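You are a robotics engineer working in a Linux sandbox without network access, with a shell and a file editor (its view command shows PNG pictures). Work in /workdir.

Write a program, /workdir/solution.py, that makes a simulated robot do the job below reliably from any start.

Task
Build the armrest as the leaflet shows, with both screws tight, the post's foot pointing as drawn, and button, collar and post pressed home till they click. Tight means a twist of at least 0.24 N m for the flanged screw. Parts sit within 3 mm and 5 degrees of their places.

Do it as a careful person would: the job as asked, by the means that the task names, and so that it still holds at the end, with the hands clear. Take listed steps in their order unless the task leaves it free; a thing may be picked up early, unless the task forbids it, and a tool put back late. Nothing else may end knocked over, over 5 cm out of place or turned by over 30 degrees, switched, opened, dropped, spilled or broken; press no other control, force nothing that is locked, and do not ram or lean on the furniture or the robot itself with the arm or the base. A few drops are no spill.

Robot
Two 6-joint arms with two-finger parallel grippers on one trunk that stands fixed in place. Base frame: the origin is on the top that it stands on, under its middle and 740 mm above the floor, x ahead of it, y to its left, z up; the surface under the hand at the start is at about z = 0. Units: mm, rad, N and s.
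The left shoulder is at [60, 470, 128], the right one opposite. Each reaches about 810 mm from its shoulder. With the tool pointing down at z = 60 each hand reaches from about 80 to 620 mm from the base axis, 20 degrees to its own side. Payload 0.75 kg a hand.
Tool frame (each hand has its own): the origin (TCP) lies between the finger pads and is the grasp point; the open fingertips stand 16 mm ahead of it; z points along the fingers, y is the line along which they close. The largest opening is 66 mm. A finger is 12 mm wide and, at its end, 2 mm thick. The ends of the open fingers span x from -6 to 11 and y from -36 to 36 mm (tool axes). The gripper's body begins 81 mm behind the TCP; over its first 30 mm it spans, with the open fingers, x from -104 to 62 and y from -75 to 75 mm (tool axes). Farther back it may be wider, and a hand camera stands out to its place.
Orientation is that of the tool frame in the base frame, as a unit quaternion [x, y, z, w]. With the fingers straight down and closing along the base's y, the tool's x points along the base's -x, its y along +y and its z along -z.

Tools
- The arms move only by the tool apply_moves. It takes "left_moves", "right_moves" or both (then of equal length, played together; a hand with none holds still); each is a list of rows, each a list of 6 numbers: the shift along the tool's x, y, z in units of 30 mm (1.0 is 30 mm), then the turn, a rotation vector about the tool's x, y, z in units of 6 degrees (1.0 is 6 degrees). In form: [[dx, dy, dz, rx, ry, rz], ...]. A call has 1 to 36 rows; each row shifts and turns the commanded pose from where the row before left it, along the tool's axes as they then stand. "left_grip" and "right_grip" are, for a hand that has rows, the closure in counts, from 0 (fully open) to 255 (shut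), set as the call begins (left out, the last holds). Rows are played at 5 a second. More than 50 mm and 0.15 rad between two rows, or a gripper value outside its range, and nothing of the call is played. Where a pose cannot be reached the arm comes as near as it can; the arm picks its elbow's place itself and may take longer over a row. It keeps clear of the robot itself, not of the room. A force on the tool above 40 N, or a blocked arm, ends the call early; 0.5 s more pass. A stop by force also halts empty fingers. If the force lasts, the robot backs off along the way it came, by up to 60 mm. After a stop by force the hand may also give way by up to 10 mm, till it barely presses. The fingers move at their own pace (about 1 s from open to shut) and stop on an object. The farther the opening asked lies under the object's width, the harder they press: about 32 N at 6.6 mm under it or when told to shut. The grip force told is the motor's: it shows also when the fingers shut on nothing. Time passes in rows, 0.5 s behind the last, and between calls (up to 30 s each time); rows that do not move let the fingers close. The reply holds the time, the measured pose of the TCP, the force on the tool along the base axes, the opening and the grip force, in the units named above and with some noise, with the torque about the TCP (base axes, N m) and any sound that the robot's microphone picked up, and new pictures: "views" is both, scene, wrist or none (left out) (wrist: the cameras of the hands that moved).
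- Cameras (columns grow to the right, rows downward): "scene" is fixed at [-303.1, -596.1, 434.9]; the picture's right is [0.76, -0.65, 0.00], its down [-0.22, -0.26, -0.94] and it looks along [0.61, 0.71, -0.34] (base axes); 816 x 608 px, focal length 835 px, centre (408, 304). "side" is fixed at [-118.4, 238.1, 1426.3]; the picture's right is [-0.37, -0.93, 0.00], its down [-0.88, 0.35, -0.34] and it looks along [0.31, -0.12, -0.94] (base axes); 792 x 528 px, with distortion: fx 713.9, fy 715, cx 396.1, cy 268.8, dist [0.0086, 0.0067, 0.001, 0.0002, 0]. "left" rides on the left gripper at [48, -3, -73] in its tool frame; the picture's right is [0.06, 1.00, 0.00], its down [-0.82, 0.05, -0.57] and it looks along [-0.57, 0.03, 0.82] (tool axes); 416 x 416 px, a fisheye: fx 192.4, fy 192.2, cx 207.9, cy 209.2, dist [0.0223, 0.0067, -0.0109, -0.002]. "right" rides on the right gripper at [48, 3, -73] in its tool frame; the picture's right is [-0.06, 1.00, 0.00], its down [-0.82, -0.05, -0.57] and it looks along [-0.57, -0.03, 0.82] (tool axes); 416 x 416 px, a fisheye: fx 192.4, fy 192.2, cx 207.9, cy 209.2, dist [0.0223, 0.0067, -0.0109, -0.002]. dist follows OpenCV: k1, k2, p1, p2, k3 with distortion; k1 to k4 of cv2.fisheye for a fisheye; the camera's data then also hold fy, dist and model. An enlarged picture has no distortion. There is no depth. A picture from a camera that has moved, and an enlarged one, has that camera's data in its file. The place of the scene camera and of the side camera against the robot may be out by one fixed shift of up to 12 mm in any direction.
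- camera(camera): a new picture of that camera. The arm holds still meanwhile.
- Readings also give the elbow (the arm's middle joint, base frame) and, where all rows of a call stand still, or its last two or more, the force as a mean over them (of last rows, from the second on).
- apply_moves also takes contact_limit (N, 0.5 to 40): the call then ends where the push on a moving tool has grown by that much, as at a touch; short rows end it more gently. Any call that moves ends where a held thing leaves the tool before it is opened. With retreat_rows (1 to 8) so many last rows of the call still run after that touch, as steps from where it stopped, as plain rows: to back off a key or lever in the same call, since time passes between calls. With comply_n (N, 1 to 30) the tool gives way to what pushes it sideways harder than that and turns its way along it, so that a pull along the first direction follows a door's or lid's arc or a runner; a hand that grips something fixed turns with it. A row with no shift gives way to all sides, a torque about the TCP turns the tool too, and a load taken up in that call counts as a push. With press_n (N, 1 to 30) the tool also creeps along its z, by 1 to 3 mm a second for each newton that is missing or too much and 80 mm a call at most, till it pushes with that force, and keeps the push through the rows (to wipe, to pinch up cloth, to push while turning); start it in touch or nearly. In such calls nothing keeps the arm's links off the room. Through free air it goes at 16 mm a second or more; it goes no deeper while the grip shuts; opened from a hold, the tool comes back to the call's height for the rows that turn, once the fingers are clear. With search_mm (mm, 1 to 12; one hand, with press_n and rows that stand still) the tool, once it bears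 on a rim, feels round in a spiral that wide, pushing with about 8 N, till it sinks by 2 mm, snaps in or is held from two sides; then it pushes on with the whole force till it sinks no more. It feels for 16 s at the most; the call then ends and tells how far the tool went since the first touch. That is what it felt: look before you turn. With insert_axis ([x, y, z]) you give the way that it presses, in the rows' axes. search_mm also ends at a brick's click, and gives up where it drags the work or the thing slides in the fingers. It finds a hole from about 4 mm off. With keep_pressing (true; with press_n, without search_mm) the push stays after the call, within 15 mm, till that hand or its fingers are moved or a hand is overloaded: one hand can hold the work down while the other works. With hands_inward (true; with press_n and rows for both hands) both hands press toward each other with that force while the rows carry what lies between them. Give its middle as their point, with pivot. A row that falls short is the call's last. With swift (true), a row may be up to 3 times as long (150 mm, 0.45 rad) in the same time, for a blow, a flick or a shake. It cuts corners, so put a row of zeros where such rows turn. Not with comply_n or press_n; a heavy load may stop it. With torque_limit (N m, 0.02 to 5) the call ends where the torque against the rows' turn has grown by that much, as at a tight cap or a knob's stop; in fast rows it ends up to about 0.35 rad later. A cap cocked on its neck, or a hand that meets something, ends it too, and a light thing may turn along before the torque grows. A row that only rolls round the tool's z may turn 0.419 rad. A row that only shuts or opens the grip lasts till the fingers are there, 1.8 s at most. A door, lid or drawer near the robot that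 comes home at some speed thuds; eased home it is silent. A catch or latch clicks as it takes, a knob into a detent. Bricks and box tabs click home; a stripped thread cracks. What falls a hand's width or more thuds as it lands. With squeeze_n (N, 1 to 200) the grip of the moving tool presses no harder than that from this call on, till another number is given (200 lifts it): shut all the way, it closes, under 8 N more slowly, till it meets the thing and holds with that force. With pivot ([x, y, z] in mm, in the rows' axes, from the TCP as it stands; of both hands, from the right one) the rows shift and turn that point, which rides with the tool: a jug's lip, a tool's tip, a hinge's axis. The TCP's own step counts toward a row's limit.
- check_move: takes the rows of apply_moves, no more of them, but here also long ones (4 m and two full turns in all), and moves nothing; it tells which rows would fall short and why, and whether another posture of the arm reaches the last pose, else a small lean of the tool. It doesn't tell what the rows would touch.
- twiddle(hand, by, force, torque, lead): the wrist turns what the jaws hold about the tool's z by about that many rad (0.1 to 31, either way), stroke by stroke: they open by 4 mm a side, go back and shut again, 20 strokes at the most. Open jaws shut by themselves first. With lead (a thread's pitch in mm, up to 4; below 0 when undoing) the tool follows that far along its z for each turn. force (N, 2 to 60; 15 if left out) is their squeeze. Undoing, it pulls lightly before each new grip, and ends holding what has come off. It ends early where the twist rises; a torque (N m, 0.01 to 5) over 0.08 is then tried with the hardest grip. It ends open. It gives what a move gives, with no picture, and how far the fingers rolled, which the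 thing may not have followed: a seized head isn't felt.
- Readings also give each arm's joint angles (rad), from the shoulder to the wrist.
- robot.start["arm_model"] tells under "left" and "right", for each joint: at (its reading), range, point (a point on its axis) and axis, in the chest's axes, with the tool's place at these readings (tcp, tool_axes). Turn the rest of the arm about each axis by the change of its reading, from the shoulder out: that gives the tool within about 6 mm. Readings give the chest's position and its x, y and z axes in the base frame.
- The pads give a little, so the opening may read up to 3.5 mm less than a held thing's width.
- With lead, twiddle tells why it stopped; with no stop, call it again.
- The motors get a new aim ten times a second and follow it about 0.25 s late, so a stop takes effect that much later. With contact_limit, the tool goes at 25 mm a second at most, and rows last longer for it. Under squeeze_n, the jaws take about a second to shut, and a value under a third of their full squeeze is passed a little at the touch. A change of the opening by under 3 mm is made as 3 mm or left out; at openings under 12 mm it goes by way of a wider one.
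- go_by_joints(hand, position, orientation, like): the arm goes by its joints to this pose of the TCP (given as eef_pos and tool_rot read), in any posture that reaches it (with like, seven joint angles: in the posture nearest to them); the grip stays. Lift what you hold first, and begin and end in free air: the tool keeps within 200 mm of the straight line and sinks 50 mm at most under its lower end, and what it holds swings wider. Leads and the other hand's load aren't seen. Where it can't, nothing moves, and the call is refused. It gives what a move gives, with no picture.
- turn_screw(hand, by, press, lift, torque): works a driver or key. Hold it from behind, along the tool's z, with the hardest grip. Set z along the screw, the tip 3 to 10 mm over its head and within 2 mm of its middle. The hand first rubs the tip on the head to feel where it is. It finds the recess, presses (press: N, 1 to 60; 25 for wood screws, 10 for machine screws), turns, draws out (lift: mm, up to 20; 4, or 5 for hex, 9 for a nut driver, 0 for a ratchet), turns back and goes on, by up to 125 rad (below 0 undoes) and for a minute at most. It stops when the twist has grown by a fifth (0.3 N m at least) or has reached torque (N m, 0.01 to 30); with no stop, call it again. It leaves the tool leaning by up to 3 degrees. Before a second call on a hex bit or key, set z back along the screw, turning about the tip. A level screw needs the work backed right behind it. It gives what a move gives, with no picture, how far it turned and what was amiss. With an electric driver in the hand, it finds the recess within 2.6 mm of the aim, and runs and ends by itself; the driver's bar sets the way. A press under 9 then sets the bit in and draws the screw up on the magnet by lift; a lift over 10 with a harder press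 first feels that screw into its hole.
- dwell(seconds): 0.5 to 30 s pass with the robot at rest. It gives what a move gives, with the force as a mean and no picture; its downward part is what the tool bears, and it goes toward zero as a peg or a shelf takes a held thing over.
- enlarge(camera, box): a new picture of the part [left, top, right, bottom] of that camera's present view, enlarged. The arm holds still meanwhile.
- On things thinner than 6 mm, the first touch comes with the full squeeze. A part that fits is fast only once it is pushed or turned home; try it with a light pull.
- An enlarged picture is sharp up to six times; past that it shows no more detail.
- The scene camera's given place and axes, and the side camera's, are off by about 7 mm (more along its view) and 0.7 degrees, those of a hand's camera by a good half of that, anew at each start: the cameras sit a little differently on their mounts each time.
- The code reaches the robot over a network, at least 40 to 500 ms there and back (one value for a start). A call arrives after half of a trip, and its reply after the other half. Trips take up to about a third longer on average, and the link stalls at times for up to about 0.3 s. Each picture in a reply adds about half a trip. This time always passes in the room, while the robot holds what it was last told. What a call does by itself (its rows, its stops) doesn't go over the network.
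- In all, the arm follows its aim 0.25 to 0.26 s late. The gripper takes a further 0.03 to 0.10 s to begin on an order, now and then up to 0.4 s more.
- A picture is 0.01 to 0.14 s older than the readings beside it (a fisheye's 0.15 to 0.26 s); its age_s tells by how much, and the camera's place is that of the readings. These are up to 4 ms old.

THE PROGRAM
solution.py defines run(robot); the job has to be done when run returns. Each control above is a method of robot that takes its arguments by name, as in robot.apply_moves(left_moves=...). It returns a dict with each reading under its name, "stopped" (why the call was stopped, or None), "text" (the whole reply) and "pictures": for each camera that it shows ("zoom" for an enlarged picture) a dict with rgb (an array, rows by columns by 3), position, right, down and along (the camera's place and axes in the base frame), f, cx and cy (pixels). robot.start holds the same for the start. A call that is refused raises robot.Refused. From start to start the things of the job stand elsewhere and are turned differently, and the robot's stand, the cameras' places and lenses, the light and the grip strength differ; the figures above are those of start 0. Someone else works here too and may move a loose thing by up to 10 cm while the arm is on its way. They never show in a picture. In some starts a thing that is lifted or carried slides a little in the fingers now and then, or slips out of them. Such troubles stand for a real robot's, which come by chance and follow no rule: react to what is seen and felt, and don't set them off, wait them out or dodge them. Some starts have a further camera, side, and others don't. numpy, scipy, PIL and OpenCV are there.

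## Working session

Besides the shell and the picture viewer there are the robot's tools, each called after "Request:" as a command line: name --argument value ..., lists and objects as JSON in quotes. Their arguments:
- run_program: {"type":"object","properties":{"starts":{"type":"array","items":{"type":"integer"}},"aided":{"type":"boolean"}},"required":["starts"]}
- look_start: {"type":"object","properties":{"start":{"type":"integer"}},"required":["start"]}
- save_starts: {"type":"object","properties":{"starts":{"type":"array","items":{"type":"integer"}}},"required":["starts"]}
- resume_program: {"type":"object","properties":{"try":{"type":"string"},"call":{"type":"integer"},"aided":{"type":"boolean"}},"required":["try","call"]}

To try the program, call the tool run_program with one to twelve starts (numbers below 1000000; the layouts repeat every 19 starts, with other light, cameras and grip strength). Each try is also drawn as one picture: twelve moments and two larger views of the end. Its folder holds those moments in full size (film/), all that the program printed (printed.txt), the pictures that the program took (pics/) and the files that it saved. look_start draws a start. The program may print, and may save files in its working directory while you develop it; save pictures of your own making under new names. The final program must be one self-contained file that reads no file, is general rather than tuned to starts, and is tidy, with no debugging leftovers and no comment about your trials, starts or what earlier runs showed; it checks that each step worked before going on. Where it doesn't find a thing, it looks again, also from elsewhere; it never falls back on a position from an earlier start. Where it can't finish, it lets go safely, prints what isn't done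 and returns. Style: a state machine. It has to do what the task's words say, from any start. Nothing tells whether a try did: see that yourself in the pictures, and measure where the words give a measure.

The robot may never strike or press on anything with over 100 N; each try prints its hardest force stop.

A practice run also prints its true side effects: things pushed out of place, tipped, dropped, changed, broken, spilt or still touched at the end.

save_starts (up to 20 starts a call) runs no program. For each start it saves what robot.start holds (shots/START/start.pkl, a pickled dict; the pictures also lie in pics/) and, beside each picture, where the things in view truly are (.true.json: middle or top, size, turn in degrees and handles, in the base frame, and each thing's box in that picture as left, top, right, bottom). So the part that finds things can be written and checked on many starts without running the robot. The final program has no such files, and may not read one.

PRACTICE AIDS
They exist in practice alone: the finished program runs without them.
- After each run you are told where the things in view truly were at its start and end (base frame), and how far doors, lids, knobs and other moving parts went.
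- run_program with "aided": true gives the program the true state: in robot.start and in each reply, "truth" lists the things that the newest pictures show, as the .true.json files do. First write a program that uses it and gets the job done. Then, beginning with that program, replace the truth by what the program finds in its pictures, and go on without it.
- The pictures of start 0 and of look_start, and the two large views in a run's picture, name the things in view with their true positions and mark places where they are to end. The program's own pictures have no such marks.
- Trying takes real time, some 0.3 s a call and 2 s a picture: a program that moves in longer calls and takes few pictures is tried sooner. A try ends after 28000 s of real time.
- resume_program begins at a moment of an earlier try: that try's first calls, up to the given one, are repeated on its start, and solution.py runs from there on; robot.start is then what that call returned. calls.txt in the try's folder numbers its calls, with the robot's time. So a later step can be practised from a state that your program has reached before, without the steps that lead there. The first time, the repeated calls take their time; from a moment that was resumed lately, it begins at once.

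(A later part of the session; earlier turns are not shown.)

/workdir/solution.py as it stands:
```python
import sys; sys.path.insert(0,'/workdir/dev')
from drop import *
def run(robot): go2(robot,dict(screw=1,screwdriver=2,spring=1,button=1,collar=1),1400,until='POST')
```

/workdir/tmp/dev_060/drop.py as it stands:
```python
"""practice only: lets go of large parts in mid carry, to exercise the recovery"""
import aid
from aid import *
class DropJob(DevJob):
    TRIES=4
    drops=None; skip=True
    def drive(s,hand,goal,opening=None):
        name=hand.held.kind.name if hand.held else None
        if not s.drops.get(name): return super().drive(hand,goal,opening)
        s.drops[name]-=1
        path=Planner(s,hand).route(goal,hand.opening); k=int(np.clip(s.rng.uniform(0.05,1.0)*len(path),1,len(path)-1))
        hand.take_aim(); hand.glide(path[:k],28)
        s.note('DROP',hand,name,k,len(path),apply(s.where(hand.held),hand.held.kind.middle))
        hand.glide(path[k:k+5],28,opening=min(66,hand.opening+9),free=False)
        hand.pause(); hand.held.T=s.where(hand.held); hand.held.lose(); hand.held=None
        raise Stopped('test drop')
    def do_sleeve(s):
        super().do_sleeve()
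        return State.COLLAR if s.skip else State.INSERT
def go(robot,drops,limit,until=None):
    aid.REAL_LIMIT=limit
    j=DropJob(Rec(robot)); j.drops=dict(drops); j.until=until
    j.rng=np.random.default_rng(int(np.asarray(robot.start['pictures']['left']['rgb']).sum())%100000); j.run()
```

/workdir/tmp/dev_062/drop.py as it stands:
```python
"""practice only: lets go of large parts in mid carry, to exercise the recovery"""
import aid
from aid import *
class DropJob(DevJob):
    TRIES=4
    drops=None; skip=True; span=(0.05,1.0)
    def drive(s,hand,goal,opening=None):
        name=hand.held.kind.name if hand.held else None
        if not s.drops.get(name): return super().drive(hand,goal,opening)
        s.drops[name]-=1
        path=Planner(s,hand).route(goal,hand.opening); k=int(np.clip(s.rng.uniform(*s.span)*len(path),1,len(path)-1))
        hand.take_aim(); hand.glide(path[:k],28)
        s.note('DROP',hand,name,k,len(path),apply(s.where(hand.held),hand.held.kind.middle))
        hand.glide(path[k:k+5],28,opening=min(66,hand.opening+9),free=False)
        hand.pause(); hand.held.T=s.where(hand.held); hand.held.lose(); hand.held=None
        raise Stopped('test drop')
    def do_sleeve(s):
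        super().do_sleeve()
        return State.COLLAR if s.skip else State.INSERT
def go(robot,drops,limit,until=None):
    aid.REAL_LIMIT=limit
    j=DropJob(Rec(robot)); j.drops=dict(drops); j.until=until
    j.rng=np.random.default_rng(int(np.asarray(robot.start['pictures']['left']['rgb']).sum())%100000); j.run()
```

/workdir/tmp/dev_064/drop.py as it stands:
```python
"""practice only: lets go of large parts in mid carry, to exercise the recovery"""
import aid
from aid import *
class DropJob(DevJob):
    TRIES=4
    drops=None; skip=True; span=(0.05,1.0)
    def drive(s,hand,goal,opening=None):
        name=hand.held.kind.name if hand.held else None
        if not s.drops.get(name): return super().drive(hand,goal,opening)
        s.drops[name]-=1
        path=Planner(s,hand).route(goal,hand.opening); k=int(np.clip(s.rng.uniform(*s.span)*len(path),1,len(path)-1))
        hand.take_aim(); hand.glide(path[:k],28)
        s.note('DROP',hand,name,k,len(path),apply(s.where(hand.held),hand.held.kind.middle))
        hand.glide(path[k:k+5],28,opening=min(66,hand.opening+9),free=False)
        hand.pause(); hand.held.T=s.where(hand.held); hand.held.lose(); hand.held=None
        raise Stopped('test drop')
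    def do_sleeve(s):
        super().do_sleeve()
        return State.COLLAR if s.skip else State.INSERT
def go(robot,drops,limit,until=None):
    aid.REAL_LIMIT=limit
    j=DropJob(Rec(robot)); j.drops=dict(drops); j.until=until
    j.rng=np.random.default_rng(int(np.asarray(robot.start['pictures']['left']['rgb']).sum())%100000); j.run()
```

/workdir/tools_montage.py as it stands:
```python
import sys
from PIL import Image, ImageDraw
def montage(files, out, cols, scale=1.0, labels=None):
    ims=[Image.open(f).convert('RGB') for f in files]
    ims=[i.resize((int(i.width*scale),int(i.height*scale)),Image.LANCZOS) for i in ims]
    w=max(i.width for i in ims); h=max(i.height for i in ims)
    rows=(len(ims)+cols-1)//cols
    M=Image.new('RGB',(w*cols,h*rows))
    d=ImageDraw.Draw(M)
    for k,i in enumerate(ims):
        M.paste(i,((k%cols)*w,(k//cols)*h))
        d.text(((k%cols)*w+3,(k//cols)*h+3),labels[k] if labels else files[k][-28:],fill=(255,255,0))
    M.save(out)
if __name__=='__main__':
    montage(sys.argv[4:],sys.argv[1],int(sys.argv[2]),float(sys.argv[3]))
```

Request:
run_program --starts '[95,96,97,98,99,100,101,102,104,109]' --aided true

```text
start 95: the program ran to its end; ended at 495 s after 326 calls; force stops 0; side effects: none; picture: runs/065_start95/film.png
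truly, at the start (base frame, mm): backing plate middle [335.0, 240.0, 24.0], turned 0.0 degrees; arm sleeve middle [313.0, 434.0, 50.0], turned 164.0 degrees; button spring middle [269.0, 114.0, 13.0], turned -168.0 degrees; flanged screw middle [470.0, 62.0, 9.0], turned 33.0 degrees; flanged screw middle [369.0, -191.0, 9.0], turned -156.0 degrees; height button middle [323.0, -183.0, 11.0], turned -7.0 degrees; guide collar middle [120.0, -142.0, 9.0], turned 159.0 degrees; arm post middle [483.0, -111.0, 24.0], turned 1.0 degrees; arm pad middle [345.0, 35.0, 31.0], turned -90.0 degrees; cross screwdriver middle [435.0, -284.0, 15.0], turned -24.0 degrees; leaflet middle [629.0, 75.0, 133.0], turned -90.0 degrees
truly, at the end (base frame, mm): backing plate middle [345.0, 35.0, 40.0], turned -90.0 degrees; arm sleeve middle [344.0, 35.0, 92.0], turned -90.0 degrees; button spring middle [269.0, 114.0, 13.0], turned -168.0 degrees; flanged screw middle [345.0, 120.0, 54.0], turned -116.0 degrees; flanged screw middle [344.0, -50.0, 54.0], turned -39.0 degrees; height button middle [323.0, -183.0, 11.0], turned -7.0 degrees; guide collar middle [120.0, -142.0, 9.0], turned 159.0 degrees; arm post middle [491.0, -354.0, 22.0], turned 0.0 degrees; insulating tape middle [635.0, 515.0, 10.0], turned -90.0 degrees; cross screwdriver middle [503.0, 77.0, 9.0], turned -103.0 degrees; arm pad middle [344.0, 35.0, 31.0], turned -90.0 degrees; marker pen middle [655.0, -405.0, 9.0], turned -105.0 degrees
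setting the screws in: test drop
putting the screwdriver back: test drop
putting the screwdriver back: no hand can take the screwdriver as it lies
putting the screwdriver back: no hand can take the screwdriver as it lies
Not done: putting the screwdriver back; setting the spring in; pressing the button home; pressing the collar home; pressing the post home; taking the hands clear

start 96: the program ran to its end; ended at 1207 s after 793 calls; force stops 0; side effects: none; picture: runs/065_start96/film.png
truly, at the start (base frame, mm): backing plate middle [385.0, 240.0, 24.0], turned 0.0 degrees; arm sleeve middle [324.0, 425.0, 50.0], turned 60.0 degrees; button spring middle [245.0, -217.0, 13.0], turned 121.0 degrees; flanged screw middle [234.0, 2.0, 9.0], turned -16.0 degrees; flanged screw middle [237.0, -148.0, 9.0], turned -43.0 degrees; height button middle [298.0, 108.0, 11.0], turned 76.0 degrees; guide collar middle [487.0, -4.0, 13.0], turned 98.0 degrees; arm post middle [519.0, 18.0, 39.0], turned 96.0 degrees; arm pad middle [395.0, 35.0, 31.0], turned -90.0 degrees; cross screwdriver middle [447.0, -292.0, 15.0], turned -13.0 degrees; leaflet middle [676.0, 78.0, 133.0], turned -88.0 degrees
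truly, at the end (base frame, mm): backing plate middle [396.0, 36.0, 40.0], turned -90.0 degrees; arm sleeve middle [396.0, 35.0, 92.0], turned -90.0 degrees; button spring middle [396.0, -19.0, 64.0], turned 167.0 degrees; flanged screw middle [395.0, 120.0, 54.0], turned -137.0 degrees; flanged screw middle [396.0, -50.0, 54.0], turned 72.0 degrees; height button middle [396.0, -18.0, 70.0], turned 151.0 degrees; guide collar middle [254.0, 235.0, 9.0], turned -13.0 degrees; arm post middle [507.0, 405.0, 22.0], turned 30.0 degrees; arm pad middle [395.0, 35.0, 31.0], turned -90.0 degrees; cross screwdriver middle [448.0, -291.0, 8.0], turned -12.0 degrees; leaflet middle [676.0, 78.0, 133.0], turned -88.0 degrees
laying the parts within reach: test drop
tightening the screws: the right hand was stopped: stopped in row 6 (right hand): the held thing left the tool; the commanded pose is now the measured one
putting the screwdriver back: test drop
setting the spring in: test drop
pressing the button home: test drop
pressing the collar home: test drop
pressing the collar home: the collar does not go in
CRASH RuntimeError: real time is up

start 97: the program ran to its end; ended at 1081 s after 769 calls; force stops 0; side effects: none; picture: runs/065_start97/film.png
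truly, at the start (base frame, mm): backing plate middle [385.0, 190.0, 24.0], turned 0.0 degrees; arm sleeve middle [447.0, 333.0, 50.0], turned 39.0 degrees; button spring middle [217.0, -179.0, 13.0], turned -179.0 degrees; flanged screw middle [517.0, 106.0, 9.0], turned 122.0 degrees; flanged screw middle [246.0, -75.0, 9.0], turned 45.0 degrees; height button middle [283.0, -167.0, 11.0], turned -50.0 degrees; guide collar middle [174.0, -11.0, 9.0], turned -44.0 degrees; arm post middle [496.0, -161.0, 30.0], turned 0.0 degrees; arm pad middle [395.0, -15.0, 31.0], turned -90.0 degrees; cross screwdriver middle [360.0, -314.0, 15.0], turned 15.0 degrees; leaflet middle [679.0, 25.0, 133.0], turned -90.0 degrees
truly, at the end (base frame, mm): backing plate middle [394.0, -13.0, 40.0], turned -90.0 degrees; arm sleeve middle [395.0, -14.0, 92.0], turned -90.0 degrees; button spring middle [217.0, -179.0, 13.0], turned -179.0 degrees; flanged screw middle [397.0, 73.0, 53.0], turned 36.0 degrees; flanged screw middle [394.0, -99.0, 54.0], turned -32.0 degrees; height button middle [283.0, -167.0, 11.0], turned -50.0 degrees; guide collar middle [174.0, -11.0, 9.0], turned -44.0 degrees; arm post middle [496.0, -161.0, 30.0], turned 0.0 degrees; cross screwdriver middle [360.0, -314.0, 15.0], turned 15.0 degrees; insulating tape middle [685.0, 465.0, 10.0], turned -90.0 degrees
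setting the screws in: test drop
setting the screws in: the screw could not be taken
setting the screws in: the screw could not be taken
setting the screws in: the left hand was stopped: stopped in row 6 (left hand): the held thing left the tool; the commanded pose is now the measured one
Not done: setting the screws in; running the screws down; tightening the screws; putting the screwdriver back; setting the spring in; pressing the button home; pressing the collar home; pressing the post home; taking the hands clear

start 98: the program ran to its end; ended at 747 s after 570 calls; force stops 0; side effects: none; picture: runs/065_start98/film.png
truly, at the start (base frame, mm): backing plate middle [385.0, 240.0, 24.0], turned 0.0 degrees; arm sleeve middle [417.0, 375.0, 50.0], turned -14.0 degrees; button spring middle [283.0, -184.0, 13.0], turned 31.0 degrees; flanged screw middle [366.0, -143.0, 9.0], turned 36.0 degrees; flanged screw middle [238.0, -49.0, 9.0], turned 122.0 degrees; height button middle [161.0, -61.0, 11.0], turned 169.0 degrees; guide collar middle [618.0, -181.0, 9.0], turned -34.0 degrees; arm post middle [235.0, 43.0, 30.0], turned -180.0 degrees; arm pad middle [395.0, 35.0, 31.0], turned -90.0 degrees; cross screwdriver middle [293.0, -279.0, 15.0], turned -8.0 degrees; leaflet middle [649.0, 149.0, 133.0], turned -87.0 degrees
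truly, at the end (base frame, mm): backing plate middle [395.0, 35.0, 40.0], turned -90.0 degrees; arm sleeve middle [396.0, 33.0, 92.0], turned -90.0 degrees; button spring middle [408.0, -36.0, 64.0], turned 87.0 degrees; flanged screw middle [396.0, -51.0, 54.0], turned -56.0 degrees; flanged screw middle [396.0, 119.0, 54.0], turned -113.0 degrees; height button middle [396.0, -20.0, 70.0], turned -9.0 degrees; guide collar middle [396.0, 33.0, 139.0], turned 90.0 degrees; arm post middle [235.0, 43.0, 30.0], turned -180.0 degrees; arm pad middle [396.0, 34.0, 31.0], turned -90.0 degrees; leaflet middle [649.0, 149.0, 133.0], turned -87.0 degrees; cross screwdriver middle [294.0, -278.0, 15.0], turned -8.0 degrees
setting the screws in: test drop
setting the spring in: test drop
pressing the button home: test drop
pressing the collar home: test drop
The armrest is built.

start 99: the program ran to its end; ended at 1119 s after 648 calls; force stops 0; side effects: none; picture: runs/065_start99/film.png
truly, at the start (base frame, mm): backing plate middle [285.0, 190.0, 24.0], turned 0.0 degrees; arm sleeve middle [308.0, 362.0, 50.0], turned -91.0 degrees; button spring middle [378.0, 61.0, 13.0], turned -119.0 degrees; flanged screw middle [186.0, -55.0, 21.0], turned -118.0 degrees; flanged screw middle [182.0, 285.0, 9.0], turned -163.0 degrees; height button middle [127.0, -68.0, 11.0], turned -128.0 degrees; guide collar middle [200.0, -210.0, 9.0], turned -11.0 degrees; arm post middle [383.0, -106.0, 28.0], turned 65.0 degrees; arm pad middle [295.0, -15.0, 31.0], turned -90.0 degrees; leaflet middle [579.0, 25.0, 133.0], turned -90.0 degrees; cross screwdriver middle [229.0, -346.0, 15.0], turned -38.0 degrees; insulating tape middle [585.0, 465.0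, 10.0], turned -90.0 degrees
truly, at the end (base frame, mm): backing plate middle [295.0, -14.0, 40.0], turned 90.0 degrees; arm sleeve middle [295.0, -14.0, 92.0], turned -90.0 degrees; button spring middle [688.0, 572.0, 5.0], turned -35.0 degrees; flanged screw middle [295.0, -99.0, 54.0], turned 157.0 degrees; flanged screw middle [295.0, 71.0, 54.0], turned 133.0 degrees; height button middle [127.0, -68.0, 11.0], turned -128.0 degrees; guide collar middle [174.0, -184.0, 9.0], turned -12.0 degrees; arm post middle [413.0, -101.0, 22.0], turned 80.0 degrees; cross screwdriver middle [220.0, -347.0, 12.0], turned -40.0 degrees; arm pad middle [295.0, -14.0, 31.0], turned -90.0 degrees; leaflet middle [579.0, 25.0, 133.0], turned -90.0 degrees; marker pen middle [605.0, -455.0, 9.0], turned -105.0 degrees; insulating tape middle [585.0, 465.0, 10.0], turned -90.0 degrees
setting the screws in: test drop
tightening the screws: test drop
tightening the screws: test drop
setting the spring in: test drop
setting the spring in: no hand can take the spring as it lies
setting the spring in: the right hand was stopped: stopped in row 9 (right hand): the held thing left the tool; the commanded pose is now the measured one
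CRASH RuntimeError: real time is up

start 100: the program ran to its end; ended at 1139 s after 781 calls; force stops 0; side effects: ar button is still touched; picture: runs/065_start100/film.png
truly, at the start (base frame, mm): backing plate middle [385.0, 190.0, 24.0], turned 0.0 degrees; arm sleeve middle [369.0, 276.0, 50.0], turned -173.0 degrees; button spring middle [256.0, 92.0, 13.0], turned 65.0 degrees; flanged screw middle [179.0, -163.0, 9.0], turned -77.0 degrees; flanged screw middle [274.0, -255.0, 9.0], turned 138.0 degrees; height button middle [286.0, 44.0, 11.0], turned -114.0 degrees; guide collar middle [530.0, -139.0, 9.0], turned 66.0 degrees; arm post middle [530.0, -230.0, 22.0], turned 90.0 degrees; arm pad middle [395.0, -15.0, 31.0], turned -90.0 degrees; cross screwdriver middle [334.0, -333.0, 15.0], turned -12.0 degrees; leaflet middle [666.0, 50.0, 133.0], turned -86.0 degrees
truly, at the end (base frame, mm): backing plate middle [396.0, -13.0, 40.0], turned 90.0 degrees; arm sleeve middle [396.0, -13.0, 92.0], turned -90.0 degrees; button spring middle [397.0, -66.0, 63.0], turned -107.0 degrees; flanged screw middle [396.0, 71.0, 53.0], turned 1.0 degrees; flanged screw middle [396.0, -99.0, 53.0], turned 26.0 degrees; height button middle [401.0, -70.0, 87.0], turned -179.0 degrees; guide collar middle [530.0, -139.0, 9.0], turned 66.0 degrees; arm post middle [530.0, -230.0, 22.0], turned 90.0 degrees; arm pad middle [396.0, -14.0, 31.0], turned -90.0 degrees; cross screwdriver middle [335.0, -332.0, 15.0], turned -12.0 degrees; leaflet middle [666.0, 50.0, 133.0], turned -86.0 degrees; insulating tape middle [685.0, 465.0, 10.0], turned -90.0 degrees
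setting the screws in: test drop
tightening the screws: test drop
tightening the screws: test drop
setting the spring in: test drop
pressing the button home: test drop
pressing the button home: the button does not go in
CRASH RuntimeError: real time is up

start 101: the program ran to its end; ended at 1199 s after 582 calls; force stops 0; side effects: none; picture: runs/065_start101/film.png
truly, at the start (base frame, mm): backing plate middle [385.0, 190.0, 24.0], turned 0.0 degrees; arm sleeve middle [466.0, 344.0, 50.0], turned 16.0 degrees; button spring middle [536.0, -183.0, 13.0], turned -151.0 degrees; flanged screw middle [260.0, -254.0, 9.0], turned 17.0 degrees; flanged screw middle [308.0, -79.0, 6.0], turned -98.0 degrees; height button middle [253.0, -135.0, 11.0], turned -132.0 degrees; guide collar middle [523.0, -29.0, 9.0], turned -34.0 degrees; arm post middle [450.0, -253.0, 41.0], turned -139.0 degrees; arm pad middle [395.0, -15.0, 31.0], turned -90.0 degrees; cross screwdriver middle [375.0, -325.0, 15.0], turned -1.0 degrees; leaflet middle [679.0, 25.0, 133.0], turned -90.0 degrees
truly, at the end (base frame, mm): backing plate middle [395.0, -16.0, 40.0], turned -90.0 degrees; arm sleeve middle [395.0, -16.0, 92.0], turned -90.0 degrees; button spring middle [536.0, -183.0, 13.0], turned -151.0 degrees; flanged screw middle [389.0, -88.0, 61.0], turned -141.0 degrees; flanged screw middle [308.0, -79.0, 6.0], turned -98.0 degrees; height button middle [253.0, -135.0, 11.0], turned -132.0 degrees; guide collar middle [523.0, -29.0, 9.0], turned -34.0 degrees; arm post middle [450.0, -253.0, 41.0], turned -139.0 degrees; arm pad middle [395.0, -16.0, 31.0], turned -90.0 degrees; cross screwdriver middle [375.0, -325.0, 15.0], turned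 -1.0 degrees; leaflet middle [679.0, 25.0, 133.0], turned -90.0 degrees; insulating tape middle [685.0, 465.0, 10.0], turned -90.0 degrees
laying the plate over the studs: the left hand was stopped: stopped in row 11 (left hand): the held thing left the tool; the commanded pose is now the measured one
setting the screws in: test drop
setting the screws in: the screw is nowhere to be seen
CRASH RuntimeError: real time is up

start 102: the program ran to its end; ended at 1131 s after 682 calls; force stops 0; side effects: ar button is still touched; picture: runs/065_start102/film.png
truly, at the start (base frame, mm): backing plate middle [385.0, 190.0, 24.0], turned 0.0 degrees; arm sleeve middle [459.0, 363.0, 50.0], turned -100.0 degrees; button spring middle [265.0, -142.0, 13.0], turned 66.0 degrees; flanged screw middle [430.0, -167.0, 9.0], turned -127.0 degrees; flanged screw middle [294.0, 109.0, 9.0], turned 53.0 degrees; height button middle [228.0, -52.0, 11.0], turned -90.0 degrees; guide collar middle [328.0, -210.0, 9.0], turned -95.0 degrees; arm post middle [503.0, -185.0, 22.0], turned 125.0 degrees; arm pad middle [395.0, -15.0, 31.0], turned -90.0 degrees; cross screwdriver middle [379.0, -355.0, 15.0], turned 17.0 degrees; leaflet middle [679.0, 25.0, 133.0], turned -90.0 degrees
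truly, at the end (base frame, mm): backing plate middle [395.0, -13.0, 40.0], turned -90.0 degrees; arm sleeve middle [395.0, -13.0, 92.0], turned -90.0 degrees; button spring middle [395.0, -65.0, 64.0], turned 178.0 degrees; flanged screw middle [395.0, -99.0, 53.0], turned 75.0 degrees; flanged screw middle [395.0, 71.0, 53.0], turned 106.0 degrees; height button middle [397.0, -65.0, 88.0], turned 58.0 degrees; guide collar middle [328.0, -210.0, 9.0], turned -95.0 degrees; arm post middle [503.0, -185.0, 22.0], turned 125.0 degrees; arm pad middle [395.0, -14.0, 31.0], turned -90.0 degrees; leaflet middle [679.0, 25.0, 133.0], turned -90.0 degrees; cross screwdriver middle [382.0, -353.0, 8.0], turned 19.0 degrees
setting the sleeve over the studs: the left hand was stopped: stopped in row 5 (left hand): the held thing left the tool; the commanded pose is now the measured one
setting the screws in: test drop
tightening the screws: test drop
tightening the screws: test drop
setting the spring in: test drop
pressing the button home: test drop
pressing the button home: the button does not go in
CRASH RuntimeError: real time is up

start 104: the program ran to its end; ended at 1151 s after 828 calls; force stops 0; side effects: ar button is still touched; picture: runs/065_start104/film.png
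truly, at the start (base frame, mm): backing plate middle [335.0, 290.0, 24.0], turned 0.0 degrees; arm sleeve middle [336.0, 374.0, 50.0], turned 179.0 degrees; button spring middle [481.0, 67.0, 13.0], turned 84.0 degrees; flanged screw middle [454.0, 152.0, 9.0], turned -2.0 degrees; flanged screw middle [192.0, -148.0, 9.0], turned 110.0 degrees; height button middle [466.0, 1.0, 11.0], turned -86.0 degrees; guide collar middle [141.0, -27.0, 9.0], turned 25.0 degrees; arm post middle [403.0, -144.0, 22.0], turned -82.0 degrees; arm pad middle [345.0, 85.0, 31.0], turned -90.0 degrees; cross screwdriver middle [325.0, -226.0, 15.0], turned -4.0 degrees; leaflet middle [614.0, 115.0, 133.0], turned -93.0 degrees
truly, at the end (base frame, mm): backing plate middle [345.0, 85.0, 40.0], turned -90.0 degrees; arm sleeve middle [345.0, 85.0, 92.0], turned -90.0 degrees; button spring middle [345.0, 33.0, 64.0], turned -16.0 degrees; flanged screw middle [345.0, 171.0, 54.0], turned -71.0 degrees; flanged screw middle [345.0, 1.0, 54.0], turned -137.0 degrees; height button middle [347.0, 29.0, 91.0], turned -11.0 degrees; guide collar middle [141.0, -27.0, 9.0], turned 25.0 degrees; arm post middle [403.0, -144.0, 22.0], turned -82.0 degrees; arm pad middle [345.0, 86.0, 31.0], turned -90.0 degrees; leaflet middle [614.0, 115.0, 133.0], turned -93.0 degrees; cross screwdriver middle [333.0, -228.0, 15.0], turned -9.0 degrees; marker pen middle [655.0, -355.0, 9.0], turned -105.0 degrees
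setting the screws in: test drop
tightening the screws: the right hand was stopped: stopped in row 5 (right hand): the held thing left the tool; the commanded pose is now the measured one
tightening the screws: the right hand was stopped: stopped in row 4 (right hand): the held thing left the tool; the commanded pose is now the measured one
setting the spring in: test drop
setting the spring in: the spring could not be taken
setting the spring in: the spring does not go in
pressing the button home: test drop
CRASH RuntimeError: real time is up

start 109: the program ran to its end; ended at 1329 s after 745 calls; force stops 0; side effects: none; picture: runs/065_start109/film.png
truly, at the start (base frame, mm): backing plate middle [335.0, 240.0, 24.0], turned 0.0 degrees; arm sleeve middle [260.0, 414.0, 50.0], turned -91.0 degrees; button spring middle [180.0, 134.0, 13.0], turned 175.0 degrees; flanged screw middle [453.0, -28.0, 9.0], turned 58.0 degrees; flanged screw middle [482.0, -91.0, 9.0], turned -131.0 degrees; height button middle [144.0, 20.0, 11.0], turned 59.0 degrees; guide collar middle [469.0, 63.0, 9.0], turned 142.0 degrees; arm post middle [345.0, -182.0, 22.0], turned -10.0 degrees; arm pad middle [345.0, 35.0, 31.0], turned -90.0 degrees; leaflet middle [629.0, 75.0, 133.0], turned -90.0 degrees; cross screwdriver middle [430.0, -302.0, 15.0], turned 7.0 degrees
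truly, at the end (base frame, mm): backing plate middle [345.0, 35.0, 40.0], turned -90.0 degrees; arm sleeve middle [345.0, 35.0, 92.0], turned -90.0 degrees; button spring middle [180.0, 134.0, 13.0], turned 175.0 degrees; flanged screw middle [345.0, 120.0, 54.0], turned 147.0 degrees; flanged screw middle [346.0, -50.0, 54.0], turned -155.0 degrees; height button middle [144.0, 20.0, 11.0], turned 59.0 degrees; guide collar middle [469.0, 63.0, 9.0], turned 142.0 degrees; arm post middle [345.0, -182.0, 22.0], turned -10.0 degrees; cross screwdriver middle [433.0, -297.0, 15.0], turned 7.0 degrees; marker pen middle [655.0, -405.0, 9.0], turned -105.0 degrees; arm pad middle [345.0, 35.0, 31.0], turned -90.0 degrees; insulating tape middle [635.0, 515.0, 10.0], turned -90.0 degrees; leaflet middle [629.0, 75.0, 133.0], turned -90.0 degrees
setting the screws in: the screw could not be taken
setting the screws in: the screw slipped out of the fingers
setting the screws in: test drop
tightening the screws: test drop
tightening the screws: test drop
CRASH RuntimeError: real time is up
```

```bash
cd /workdir/runs; cp ../tmp/good_064.py ../solution.py; echo == 98; sed -n '/DROP . spring/,/state  BUTTON/p' 065_start98/log.txt | grep -v " jig " | cut -c1-175 | tail -24;  for s in 100 102; do echo == $s; sed -n '/DROP . button/,$p' 065_start$s/log.txt | grep -v " jig \|refit" | cut -c1-165 | head -30; done
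```

```text
== 98
314 416s DROP r spring 8 44 [293.1 -156.7 91.7]
  [315 apply_moves] None thud
316 TROUBLE SPRING m_hand.Stopped: test drop ['step', 'do_spring', 'mount', 'set_in', 'travel', 'drive', 'drive']
330 434s examine r [223.4 -153.2 10.0] 2.00 spr1:1.29 spr0:0.99 ERR [-0.4 0.0 -2.8] yaw 88 tilt 90 z -2.0 #55
334 439s examine r [223.4 -153.2 10.0] 2.00 spr1:1.30 spr1:1.26 spr0:0.99 spr0:0.93 ERR [-0.4 0.0 -2.8] yaw 88 tilt 90 z -2.0 #56
334 439s pick r spring 11 10.69 19.72 25
338 446s inspect r spring sh 0.50 n 52 sc 1.16 moved [0.8 1.0 2.3 -0.4 -5.6 -3.2] p [220.9 -151.6 5.5] tilt 89 ERR [0.36 1.08 -0.47] yaw 88 tilt 90 z -2.0 #57
340 449s at grasp r [-0.86 -0.09 0.01] [-0.2 1.8 2.3]
342 451s closed r 9.50 33.70 11
343 453s leave r 74.96 11.23 19
348 459s refit r sleeve sh 0.70 n 391 sc 0.00 moved [-0.79 0.39 0.16 -0.03 -0.02 0.46] p [395.4 36.2 92.4] tilt 0 ERR [-0.29 -0.04 0.40] yaw -90 tilt 0 z 42.0 #58
348 459s hold r spring sh 0.74 n 43 sc 0.00 moved [0.1 0.3 0.1 0.2 4.2 0.0] p [395.6 -18.9 101.6] tilt 4 ERR [0.19 0.83 -0.41] yaw 89 tilt 179 z 89.0 #59
352 464s refit r sleeve sh 0.70 n 70 sc 0.00 moved [2.4 -2.0 0.3 -0.0 0.0 -0.6] p [397.9 34.1 92.7] tilt 0 ERR [2.1 -2.1 0.7] yaw -90 tilt 0 z 42.0 #60
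352 464s hold r spring sh 0.75 n 43 sc 0.00 moved [-8.1 8.5 1.7 4.9 0.1 0.4] p [388.0 -8.0 87.6] tilt 5 ERR [-8.4 9.8 0.6] yaw 89 tilt 176 z 74.0 #61
354 467s lowered r -2.43 [-10.2 -6.3 1.8] [-0.4 -1.7 -12.4]
359 470s confirm r spring sh 0.64 n 27 sc 0.00 moved [-0.99 0.03 -0.96 0.02 -1.04 0.01] p [396.0 -18.9 63.9] tilt 1 ERR [-9.3 13.0 -0.1] yaw 88 tilt 180 z 51.0 #62
359 470s gleam  4.46
359 470s refit r spring sh 0.35 n 15 sc 0.00 moved [0.75 0.24 -0.00 0.00 0.00 -0.00] p [397.7 -18.7 64.8] tilt 0 ERR [-7.6 13.2 0.8] yaw 88 tilt 180 z 51.0 #63
359 470s state  BUTTON
== 100
509 786s DROP r button 30 36 [388.8 -64.8 185.7]
  [510 apply_moves] None thud, thud
511 TROUBLE BUTTON m_hand.Stopped: test drop ['step', 'do_button', 'mount', 'set_in', 'travel', 'drive', 'drive']
520 795s confirm r button sh 0.28 n 51 sc 0.00 moved [-6.2 1.2 3.7 -0.1 -0.7 0.0] p [389.0 -53.9 74.2] tilt 1 ERR [255.4 52.8 60.2] yaw 113 tilt 90 z -4.0 #74
520 795s askew r button sh 0.30 n 56 sc 0.00 moved [-6.2 1.4 4.4 4.0 -0.7 -0.1] p [389.1 -53.7 74.9] tilt 4 ERR [255.4 53.0 60.9] yaw 113 tilt 90 z -4.0 #75
532 809s examine r [144.1 -99.8 10.0] 1.00 but2:1.36 but0:0.99 but1:0.81 ERR [-0.45 0.72 -0.65] yaw 113 tilt 90 z -4.0 #76
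536 814s examine r [144.1 -99.8 10.0] 1.00 but2:1.55 but2:1.55 but0:1.03 but0:0.96 ERR [-0.45 0.72 -0.65] yaw 113 tilt 90 z -4.0 #77
536 814s pick r button 27 14.99 0.46 41
540 823s inspect r button sh 0.92 n 184 sc 1.78 moved [0.08 0.11 0.95 -0.00 -0.03 0.03] p [133.3 -105.9 14.3] tilt 90 ERR [-0.37 0.83 0.30] yaw 113 tilt 90 z -4.0 #7
542 828s at grasp r [-0.24 0.17 -0.07] [1.00 -1.00 2.00]
544 830s closed r 25.20 33.30 27
549 838s hold r button sh 0.98 n 127 sc 0.00 moved [-0.00 0.05 -0.76 -0.06 -0.18 -0.05] p [170.3 -105.3 43.5] tilt 90 ERR [-0.35 -0.45 0.50] yaw -120 tilt 90 z 27.0 
551 842s put r button [-0.82 -0.20 -0.17] [0.6 1.2 6.7]
565 859s examine r [277.0 -286.1 10.0] 2.00  #80
569 864s examine r [168.0 -102.5 10.0] 3.00 but2:1.53 but0:1.25 but1:1.11 ERR [-0.73 0.23 1.25] yaw -120 tilt 90 z -3.0 #81
573 870s examine r [168.0 -102.5 10.0] 3.00 but2:1.45 but2:1.22 but0:1.15 but0:1.08 ERR [-0.73 0.23 1.25] yaw -120 tilt 90 z -3.0 #82
573 870s pick r button 27 1.51 0.00 41
577 877s inspect r button sh 0.71 n 130 sc 1.55 moved [-0.20 0.31 0.54 -0.59 -1.03 0.20] p [168.7 -104.3 14.8] tilt 93 ERR [-0.93 0.54 1.79] yaw -120 tilt 90 z -3.0 
579 882s at grasp r [-0.08 0.32 -0.18] [0.1 1.0 3.0]
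581 884s closed r 25.20 33.00 27
586 894s hold r button sh 0.69 n 79 sc 0.00 moved [-0.0 0.1 -1.2 -1.3 -2.2 -0.4] p [170.5 -106.2 43.9] tilt 87 ERR [0.89 -0.35 0.93] yaw 61 tilt 93 z 26.0 #84
588 898s put r button [-0.16 1.27 0.34] [0.8 -0.2 4.8]
602 914s examine r [168.7 -101.8 10.0] 2.00 but2:1.60 but0:1.22 but1:1.01 ERR [3.2 -1.6 4.6] yaw 60 tilt 90 z -3.0 #85
602 914s pick r button 27 49.38 8.04 41
606 920s inspect r button sh 0.77 n 149 sc 1.56 moved [-1.5 1.2 -4.1 0.4 0.8 -0.0] p [170.4 -103.3 13.5] tilt 90 ERR [1.73 -0.47 0.46] yaw 60 tilt 90 z -3.0 #86
608 925s at grasp r [0.23 1.17 0.75] [1.2 0.5 2.3]
610 927s closed r 25.20 32.60 27
611 929s leave r 39.95 2.69 35
617 940s hold r button sh 0.72 n 90 sc 0.00 moved [-0.2 -0.8 0.2 -5.1 2.3 0.2] p [395.3 -60.4 104.1] tilt 6 ERR [-0.5 -0.6 2.1] yaw -119 tilt 180 z 91.0 #88
621 946s hold r button sh 0.75 n 75 sc 0.00 moved [0.4 0.7 -0.2 4.8 -2.5 0.1] p [397.5 -54.3 89.8] tilt 7 ERR [-0.37 -0.51 1.75] yaw -120 tilt 173 z 75.0 #90
== 102
506 878s DROP r button 14 33 [343.6 -63.4 205.1]
  [507 apply_moves] None thud
508 TROUBLE BUTTON m_hand.Stopped: test drop ['step', 'do_button', 'mount', 'set_in', 'travel', 'drive', 'drive']
522 899s examine r [318.8 -50.9 10.0] 2.00 but0:1.69 but2:1.02 but1:0.97 ERR [0.6 -3.4 8.8] yaw -64 tilt 180 z 0.0 #80
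522 899s pick r button 27 10.07 0.88 41
526 906s inspect r button sh 0.27 n 43 sc 0.91 moved [1.9 3.3 2.8 -0.5 -0.5 4.1] p [322.2 -53.0 22.6] tilt 1 ERR [2.5 -0.1 11.6] yaw -64 tilt 180 z 0.0 #81
528 912s at grasp r [-0.74 0.48 0.35] [-0.2 1.1 2.8]
530 914s closed r 25.60 29.50 27
531 916s leave r 10.20 0.48 35
537 929s hold r button sh 0.74 n 102 sc 0.00 moved [0.3 -2.0 -9.0 -0.7 -0.9 0.0] p [400.0 -65.8 94.7] tilt 1 ERR [0.2 0.4 2.7] yaw 25 tilt 179 z 80.0 #83
540 935s hold r button sh 0.67 n 59 sc 0.00 moved [-0.4 -0.9 -0.6 -6.0 1.2 -0.1] p [400.4 -62.5 89.1] tilt 5 ERR [-0.4 0.6 2.1] yaw 25 tilt 175 z 75.0 #85
549 948s lowered r 18.46 [-3.4 -4.0 16.4] [0.8 1.1 11.8]
549 948s felt r -12.16 [-3.4 -4.0 16.4]
551 949s hold r button sh 0.77 n 98 sc 0.00 moved [-0.0 -2.3 4.3 -21.8 -0.3 -0.7] p [399.0 -65.8 89.4] tilt 21 ERR [0.2 -2.7 2.4] yaw 24 tilt 177 z 76.0 #87
559 960s lowered r 18.61 [-0.8 -3.8 7.3] [0.8 1.9 11.7]
561 961s hold r button sh 0.73 n 95 sc 0.00 moved [-0.00 -0.20 0.01 -1.20 0.54 -0.28] p [399.7 -61.9 89.3] tilt 0 ERR [-0.08 0.26 1.28] yaw 21 tilt 178 z 76.0 #89
570 974s lowered r 18.24 [-4.7 -4.4 14.7] [1.2 2.3 11.4]
572 975s hold r button sh 0.79 n 111 sc 0.00 moved [-0.3 -0.5 -0.1 -4.0 2.1 -0.2] p [399.9 -61.3 89.0] tilt 4 ERR [0.1 -0.1 2.0] yaw 20 tilt 176 z 75.0 #91
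580 985s lowered r 18.63 [-2.3 -2.7 8.0] [2.3 1.2 11.8]
582 986s hold r button sh 0.76 n 105 sc 0.00 moved [-0.1 -0.4 -0.0 -3.0 0.5 -0.2] p [400.5 -62.4 89.2] tilt 2 ERR [-0.27 0.76 1.24] yaw 20 tilt 178 z 76.0 #93
590 997s lowered r 18.71 [-3.0 -4.8 8.5] [-0.1 2.9 11.9]
592 998s hold r button sh 0.77 n 105 sc 0.00 moved [-0.1 -0.4 -0.0 -3.2 0.3 -0.2] p [398.1 -60.0 89.2] tilt 2 ERR [0.4 0.2 2.2] yaw 18 tilt 178 z 76.0 #95
601 1010s lowered r 18.54 [-7.0 -7.0 17.3] [1.2 2.6 11.7]
603 1011s hold r button sh 0.75 n 102 sc 0.00 moved [-0.0 -0.7 -0.0 -6.1 1.0 -0.5] p [399.8 -60.4 89.2] tilt 5 ERR [0.1 0.8 2.2] yaw 17 tilt 175 z 75.0 #97
611 1022s lowered r 18.52 [-3.3 -3.4 9.3] [3.2 1.3 11.6]
613 1023s hold r button sh 0.78 n 108 sc 0.00 moved [-0.0 -0.3 0.0 -2.9 0.1 -0.3] p [401.8 -61.9 89.1] tilt 1 ERR [0.0 0.2 2.1] yaw 15 tilt 179 z 76.0 #99
613 TROUBLE BUTTON m_hand.Trouble: the button does not go in ['step', 'do_button', 'mount', 'set_in', 'enter']
620 1038s hold r button sh 0.77 n 103 sc 0.00 moved [-0.03 0.03 0.05 0.06 0.04 0.07] p [184.8 -59.9 42.3] tilt 90 ERR [0.12 -1.66 0.30] yaw -151 tilt 90 z 25.0 #100
622 1043s put r button [0.91 -0.03 0.06] [0.4 -0.3 4.1]
636 1062s examine r [181.2 -59.9 10.0] 2.00 but2:1.61 but0:1.23 but1:1.04 ERR [1.2 -0.8 2.5] yaw -150 tilt 90 z -6.0 #101
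```

```bash
cd /workdir/runs; echo == 96; sed -n '/DROP . collar/,$p' 065_start96/log.txt | grep -v " jig \|refit\|at grasp" | cut -c1-170 | head -14; echo == 97;  sed -n '/DROP . screw/,$p' 065_start97/log.txt | grep -v " jig \|refit\|at grasp" | grep "DROP\|pick\|closed\|TROUB\|inspect\|confirm\|askew" | cut -c1-170 | head -26; echo == 109; sed -n '/DROP . screwdriver/,$p' 065_start109/log.txt | grep "DROP\|pick\|closed\|TROUB\|large\|put\|state" | cut -c1-170 | head -30; sed -n '/^def button_shape/,/^def post_shape/p' ../dev/m_shapes.py
```

```text
== 96
605 924s DROP r collar 17 21 [424.0 2.9 192.4]
607 TROUBLE COLLAR m_hand.Stopped: test drop ['step', 'do_collar', 'mount', 'set_in', 'travel', 'drive', 'drive']
616 937s confirm r collar sh 0.35 n 190 sc 0.00 moved [-0.0 -2.6 -0.4 1.6 0.5 0.5] p [389.5 34.5 138.6] tilt 2 ERR [-102.8 -18.9 129.6] yaw 155 tilt 180 z 0.0 #87
616 937s askew r collar sh 0.33 n 146 sc 0.00 moved [1.1 1.5 4.3 0.1 0.6 0.2] p [390.7 38.7 143.3] tilt 1 ERR [-101.7 -14.8 134.3] yaw 155 tilt 180 z 0.0 #88
629 956s examine l [486.8 55.4 10.0] 2.00 col0:0.96 col1:0.86 col3:0.86 col2:0.78 ERR [1.62 0.23 -0.09] yaw 155 tilt 180 z 0.0 #89
633 962s examine l [486.8 55.4 10.0] 2.00 col1:1.40 col0:1.34 col0:0.98 col1:0.88 ERR [3.4 -2.7 -2.0] yaw 155 tilt 180 z 0.0 #90
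637 970s examine l [486.8 55.4 10.0] 2.00 col0:1.46 col1:1.39 col0:1.29 col1:1.26 ERR [0.56 0.05 0.74] yaw 155 tilt 180 z 0.0 #91
637 970s pick l collar 58.40 30.26 13.33 66.00
641 985s inspect l collar sh 0.67 n 254 sc 1.35 moved [-0.30 0.05 -1.38 0.12 0.02 -0.11] p [492.6 53.6 8.4] tilt 0 ERR [0.26 0.09 -0.64] yaw 155 tilt 180 z 0.0 #92
648 995s closed l 57.20 32.60 58.40
649 997s leave l 30.10 3.74 66.00
655 1009s hold l collar sh 0.66 n 189 sc 0.00 moved [-0.6 -0.1 3.2 0.8 6.1 0.1] p [387.3 38.9 178.1] tilt 7 ERR [-0.08 0.31 1.15] yaw -90 tilt 179 z 168.0 #94
658 1014s hold l collar sh 0.68 n 195 sc 0.00 moved [-0.9 -2.0 -4.9 0.5 -1.0 0.2] p [388.1 36.5 152.7] tilt 1 ERR [-1.2 -2.2 -3.3] yaw -90 tilt 174 z 145.0 #96
661 1018s lowered l 6.11 [-3.3 4.9 7.4] [1.83 0.75 -1.89]
== 97
161 243s DROP r screw 7 20 [285.7 -73.3 93.5]
163 TROUBLE INSERT m_hand.Stopped: test drop ['step', 'do_insert', 'mount', 'set_in', 'travel', 'drive', 'drive']
181 268s pick r screw 20 0.20 1.65 34
185 276s inspect r screw sh 0.18 n 28 sc 0.97 moved [2.0 3.3 0.4 0.1 -0.5 -1.8] p [309.9 -53.2 8.2] tilt 0 ERR [2.3 0.1 -0.8] yaw -40 tilt 180 z 0.0 #33
189 283s closed r 3.30 33.10 20
207 306s pick r screw 20 9.78 2.52 34
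211 313s inspect r screw sh 0.14 n 17 sc 0.98 moved [0.4 3.4 0.3 -0.2 -0.1 -1.7] p [308.2 -53.9 8.1] tilt 0 ERR [0.64 -0.64 -0.87] yaw -40 tilt 180 z 0.0 #36
215 320s closed r 3.30 33.00 20
233 342s pick r screw 20 0.23 2.67 34
237 351s inspect r screw sh 0.25 n 40 sc 0.79 moved [-0.23 0.54 0.25 -0.24 -0.93 0.16] p [307.5 -58.3 8.0] tilt 1 ERR [-0.1 -5.0 -1.0] yaw -40 tilt 180 z 0.0 #39
241 358s closed r 3.30 33.10 20
259 380s pick r screw 20 9.71 2.47 34
263 386s inspect r screw sh 0.13 n 22 sc 0.94 moved [-4.0 4.3 0.3 0.1 -0.4 -1.9] p [304.0 -57.8 8.1] tilt 0 ERR [-3.6 0.5 -0.9] yaw -39 tilt 180 z 0.0 #42
267 392s closed r 3.30 33.20 20
285 414s pick r screw 20 9.83 3.45 34
289 422s inspect r screw sh 0.14 n 18 sc 0.99 moved [0.4 3.4 0.5 -0.3 -0.1 2.2] p [308.3 -58.3 8.2] tilt 0 ERR [0.72 0.04 -0.75] yaw -42 tilt 180 z 0.0 #45
293 429s closed r 3.30 32.90 20
311 451s pick r screw 20 9.68 3.46 34
315 458s inspect r screw sh 0.18 n 28 sc 0.99 moved [-4.2 4.3 0.3 -0.3 -0.1 -1.6] p [303.9 -58.7 8.1] tilt 0 ERR [-3.7 0.6 -0.9] yaw -41 tilt 180 z 0.0 #48
319 464s closed r 3.30 33.40 20
337 486s pick r screw 20 0.25 3.58 34
341 494s inspect r screw sh 0.25 n 42 sc 0.82 moved [-0.43 0.17 0.31 0.59 -0.29 0.10] p [307.6 -63.5 8.1] tilt 1 ERR [-0.0 -3.2 -0.9] yaw -41 tilt 180 z 0.0 #51
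345 501s closed r 3.30 32.40 20
363 523s pick r screw 20 19.82 3.68 34
367 530s inspect r screw sh 0.19 n 32 sc 1.01 moved [-5.5 3.2 -0.1 0.2 -1.4 0.5] p [302.7 -64.4 7.7] tilt 1 ERR [-4.8 -0.1 -1.3] yaw -40 tilt 180 z 0.0 #54
371 536s closed r 3.30 33.10 20
== 109
639 1130s DROP r screwdriver 21 33 [384.4 -145.5 150.5]
641 TROUBLE TIGHTEN m_hand.Stopped: test drop ['step', 'do_tighten', 'tighten', 'travel', 'drive', 'drive']
651 1148s large  screwdriver sh 0.78 n 752 sc 1.56 moved  p [426.9 -67.1 21.4] tilt 85 ERR [-3.7 1.6 1.4] yaw 39 tilt 101 z -18.0 #94
651 1148s pick r screwdriver 27 15.83 2.60 41
667 1178s closed r 23.00 33.30 27
669 1184s DROP r screwdriver 12 33 [442.9 -129.9 144.8]
671 TROUBLE TIGHTEN m_hand.Stopped: test drop ['step', 'do_tighten', 'fetch', 'rearrange', 'shift', 'put', 'travel', 'drive', 'drive']
681 1198s large  screwdriver sh 0.65 n 560 sc 1.25 moved  p [423.2 -112.2 24.4] tilt 90 ERR [-1.3 1.5 5.4] yaw 4 tilt 45 z -13.0 #96
681 1198s pick r screwdriver 34 15.07 3.62 48
691 1222s closed r 25.50 33.50 34
701 1236s large  screwdriver sh 0.89 n 833 sc 1.67 moved  p [422.2 -111.9 18.1] tilt 87 ERR [-2.3 1.8 -0.9] yaw 4 tilt 41 z -12.0 #98
701 1236s pick r screwdriver 34 15.00 6.36 41
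714 1263s closed r 26.20 32.90 34
724 1277s large  screwdriver sh 0.90 n 829 sc 1.67 moved  p [423.7 -110.8 18.0] tilt 87 ERR [-2.8 1.9 -1.0] yaw 5 tilt 41 z -12.0 #100
724 1277s pick r screwdriver 33.20 23.63 5.59 40
734 1298s closed r 32.90 33.00 33.20
737 1311s state  STOW
743 1324s put r screwdriver [-0.60 1.19 -0.04] [1.30 1.10 1.80]
    self.state = getattr(self, "do_" + self.state.name.lower())()
def button_shape():
    shape = Shape(1.0)
    shape.drum(0, 0, 0, 20.5, 13.5)
    shape.ring(0, 0, 0, 13.5, up=-1)
    shape.ring(0, 0, 20.5, 13.5, lean=1)
    shape.ring(0, 0, 22, 12, weight=0.5)
    shape.ring(0, 0, 0, 10, up=-1, out=-1)
    return shape


def collar_shape():
    shape = Shape(1.2)
    shape.block(0, 0, 0, 17, 29.2, 19.2, trim=3, inset=0.85)
    shape.rectangle(0, 0, 0, 26, 16, up=-1, out=-1)
    shape.boxes.pop()
    shape.tube(0, 17, 29.2, 19.2, 2)
    return shape


def post_shape():
```

```bash
cd /workdir/runs; ls 065_start102/n08[0-3]* 065_start100/n07[6-8]* 065_start100/n08[1-6]*; python ../tools_montage.py ../tmp/m.png 2 0.75 065_start102/n080_examine.jpg 065_start102/n081_inspect.jpg 065_start100/n076_examine.jpg 065_start100/n078_inspect.jpg 065_start100/n085_examine.jpg 065_start100/n086_inspect.jpg 065_start102/n083_hold.jpg 065_start100/n088_hold.jpg
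```

```text
065_start100/n076_examine.jpg
065_start100/n077_examine.jpg
065_start100/n078_inspect.jpg
065_start100/n081_examine.jpg
065_start100/n082_examine.jpg
065_start100/n083_inspect.jpg
065_start100/n084_hold.jpg
065_start100/n085_examine.jpg
065_start100/n086_inspect.jpg
065_start102/n080_examine.jpg
065_start102/n081_inspect.jpg
065_start102/n082_refit.jpg
065_start102/n083_hold.jpg
```

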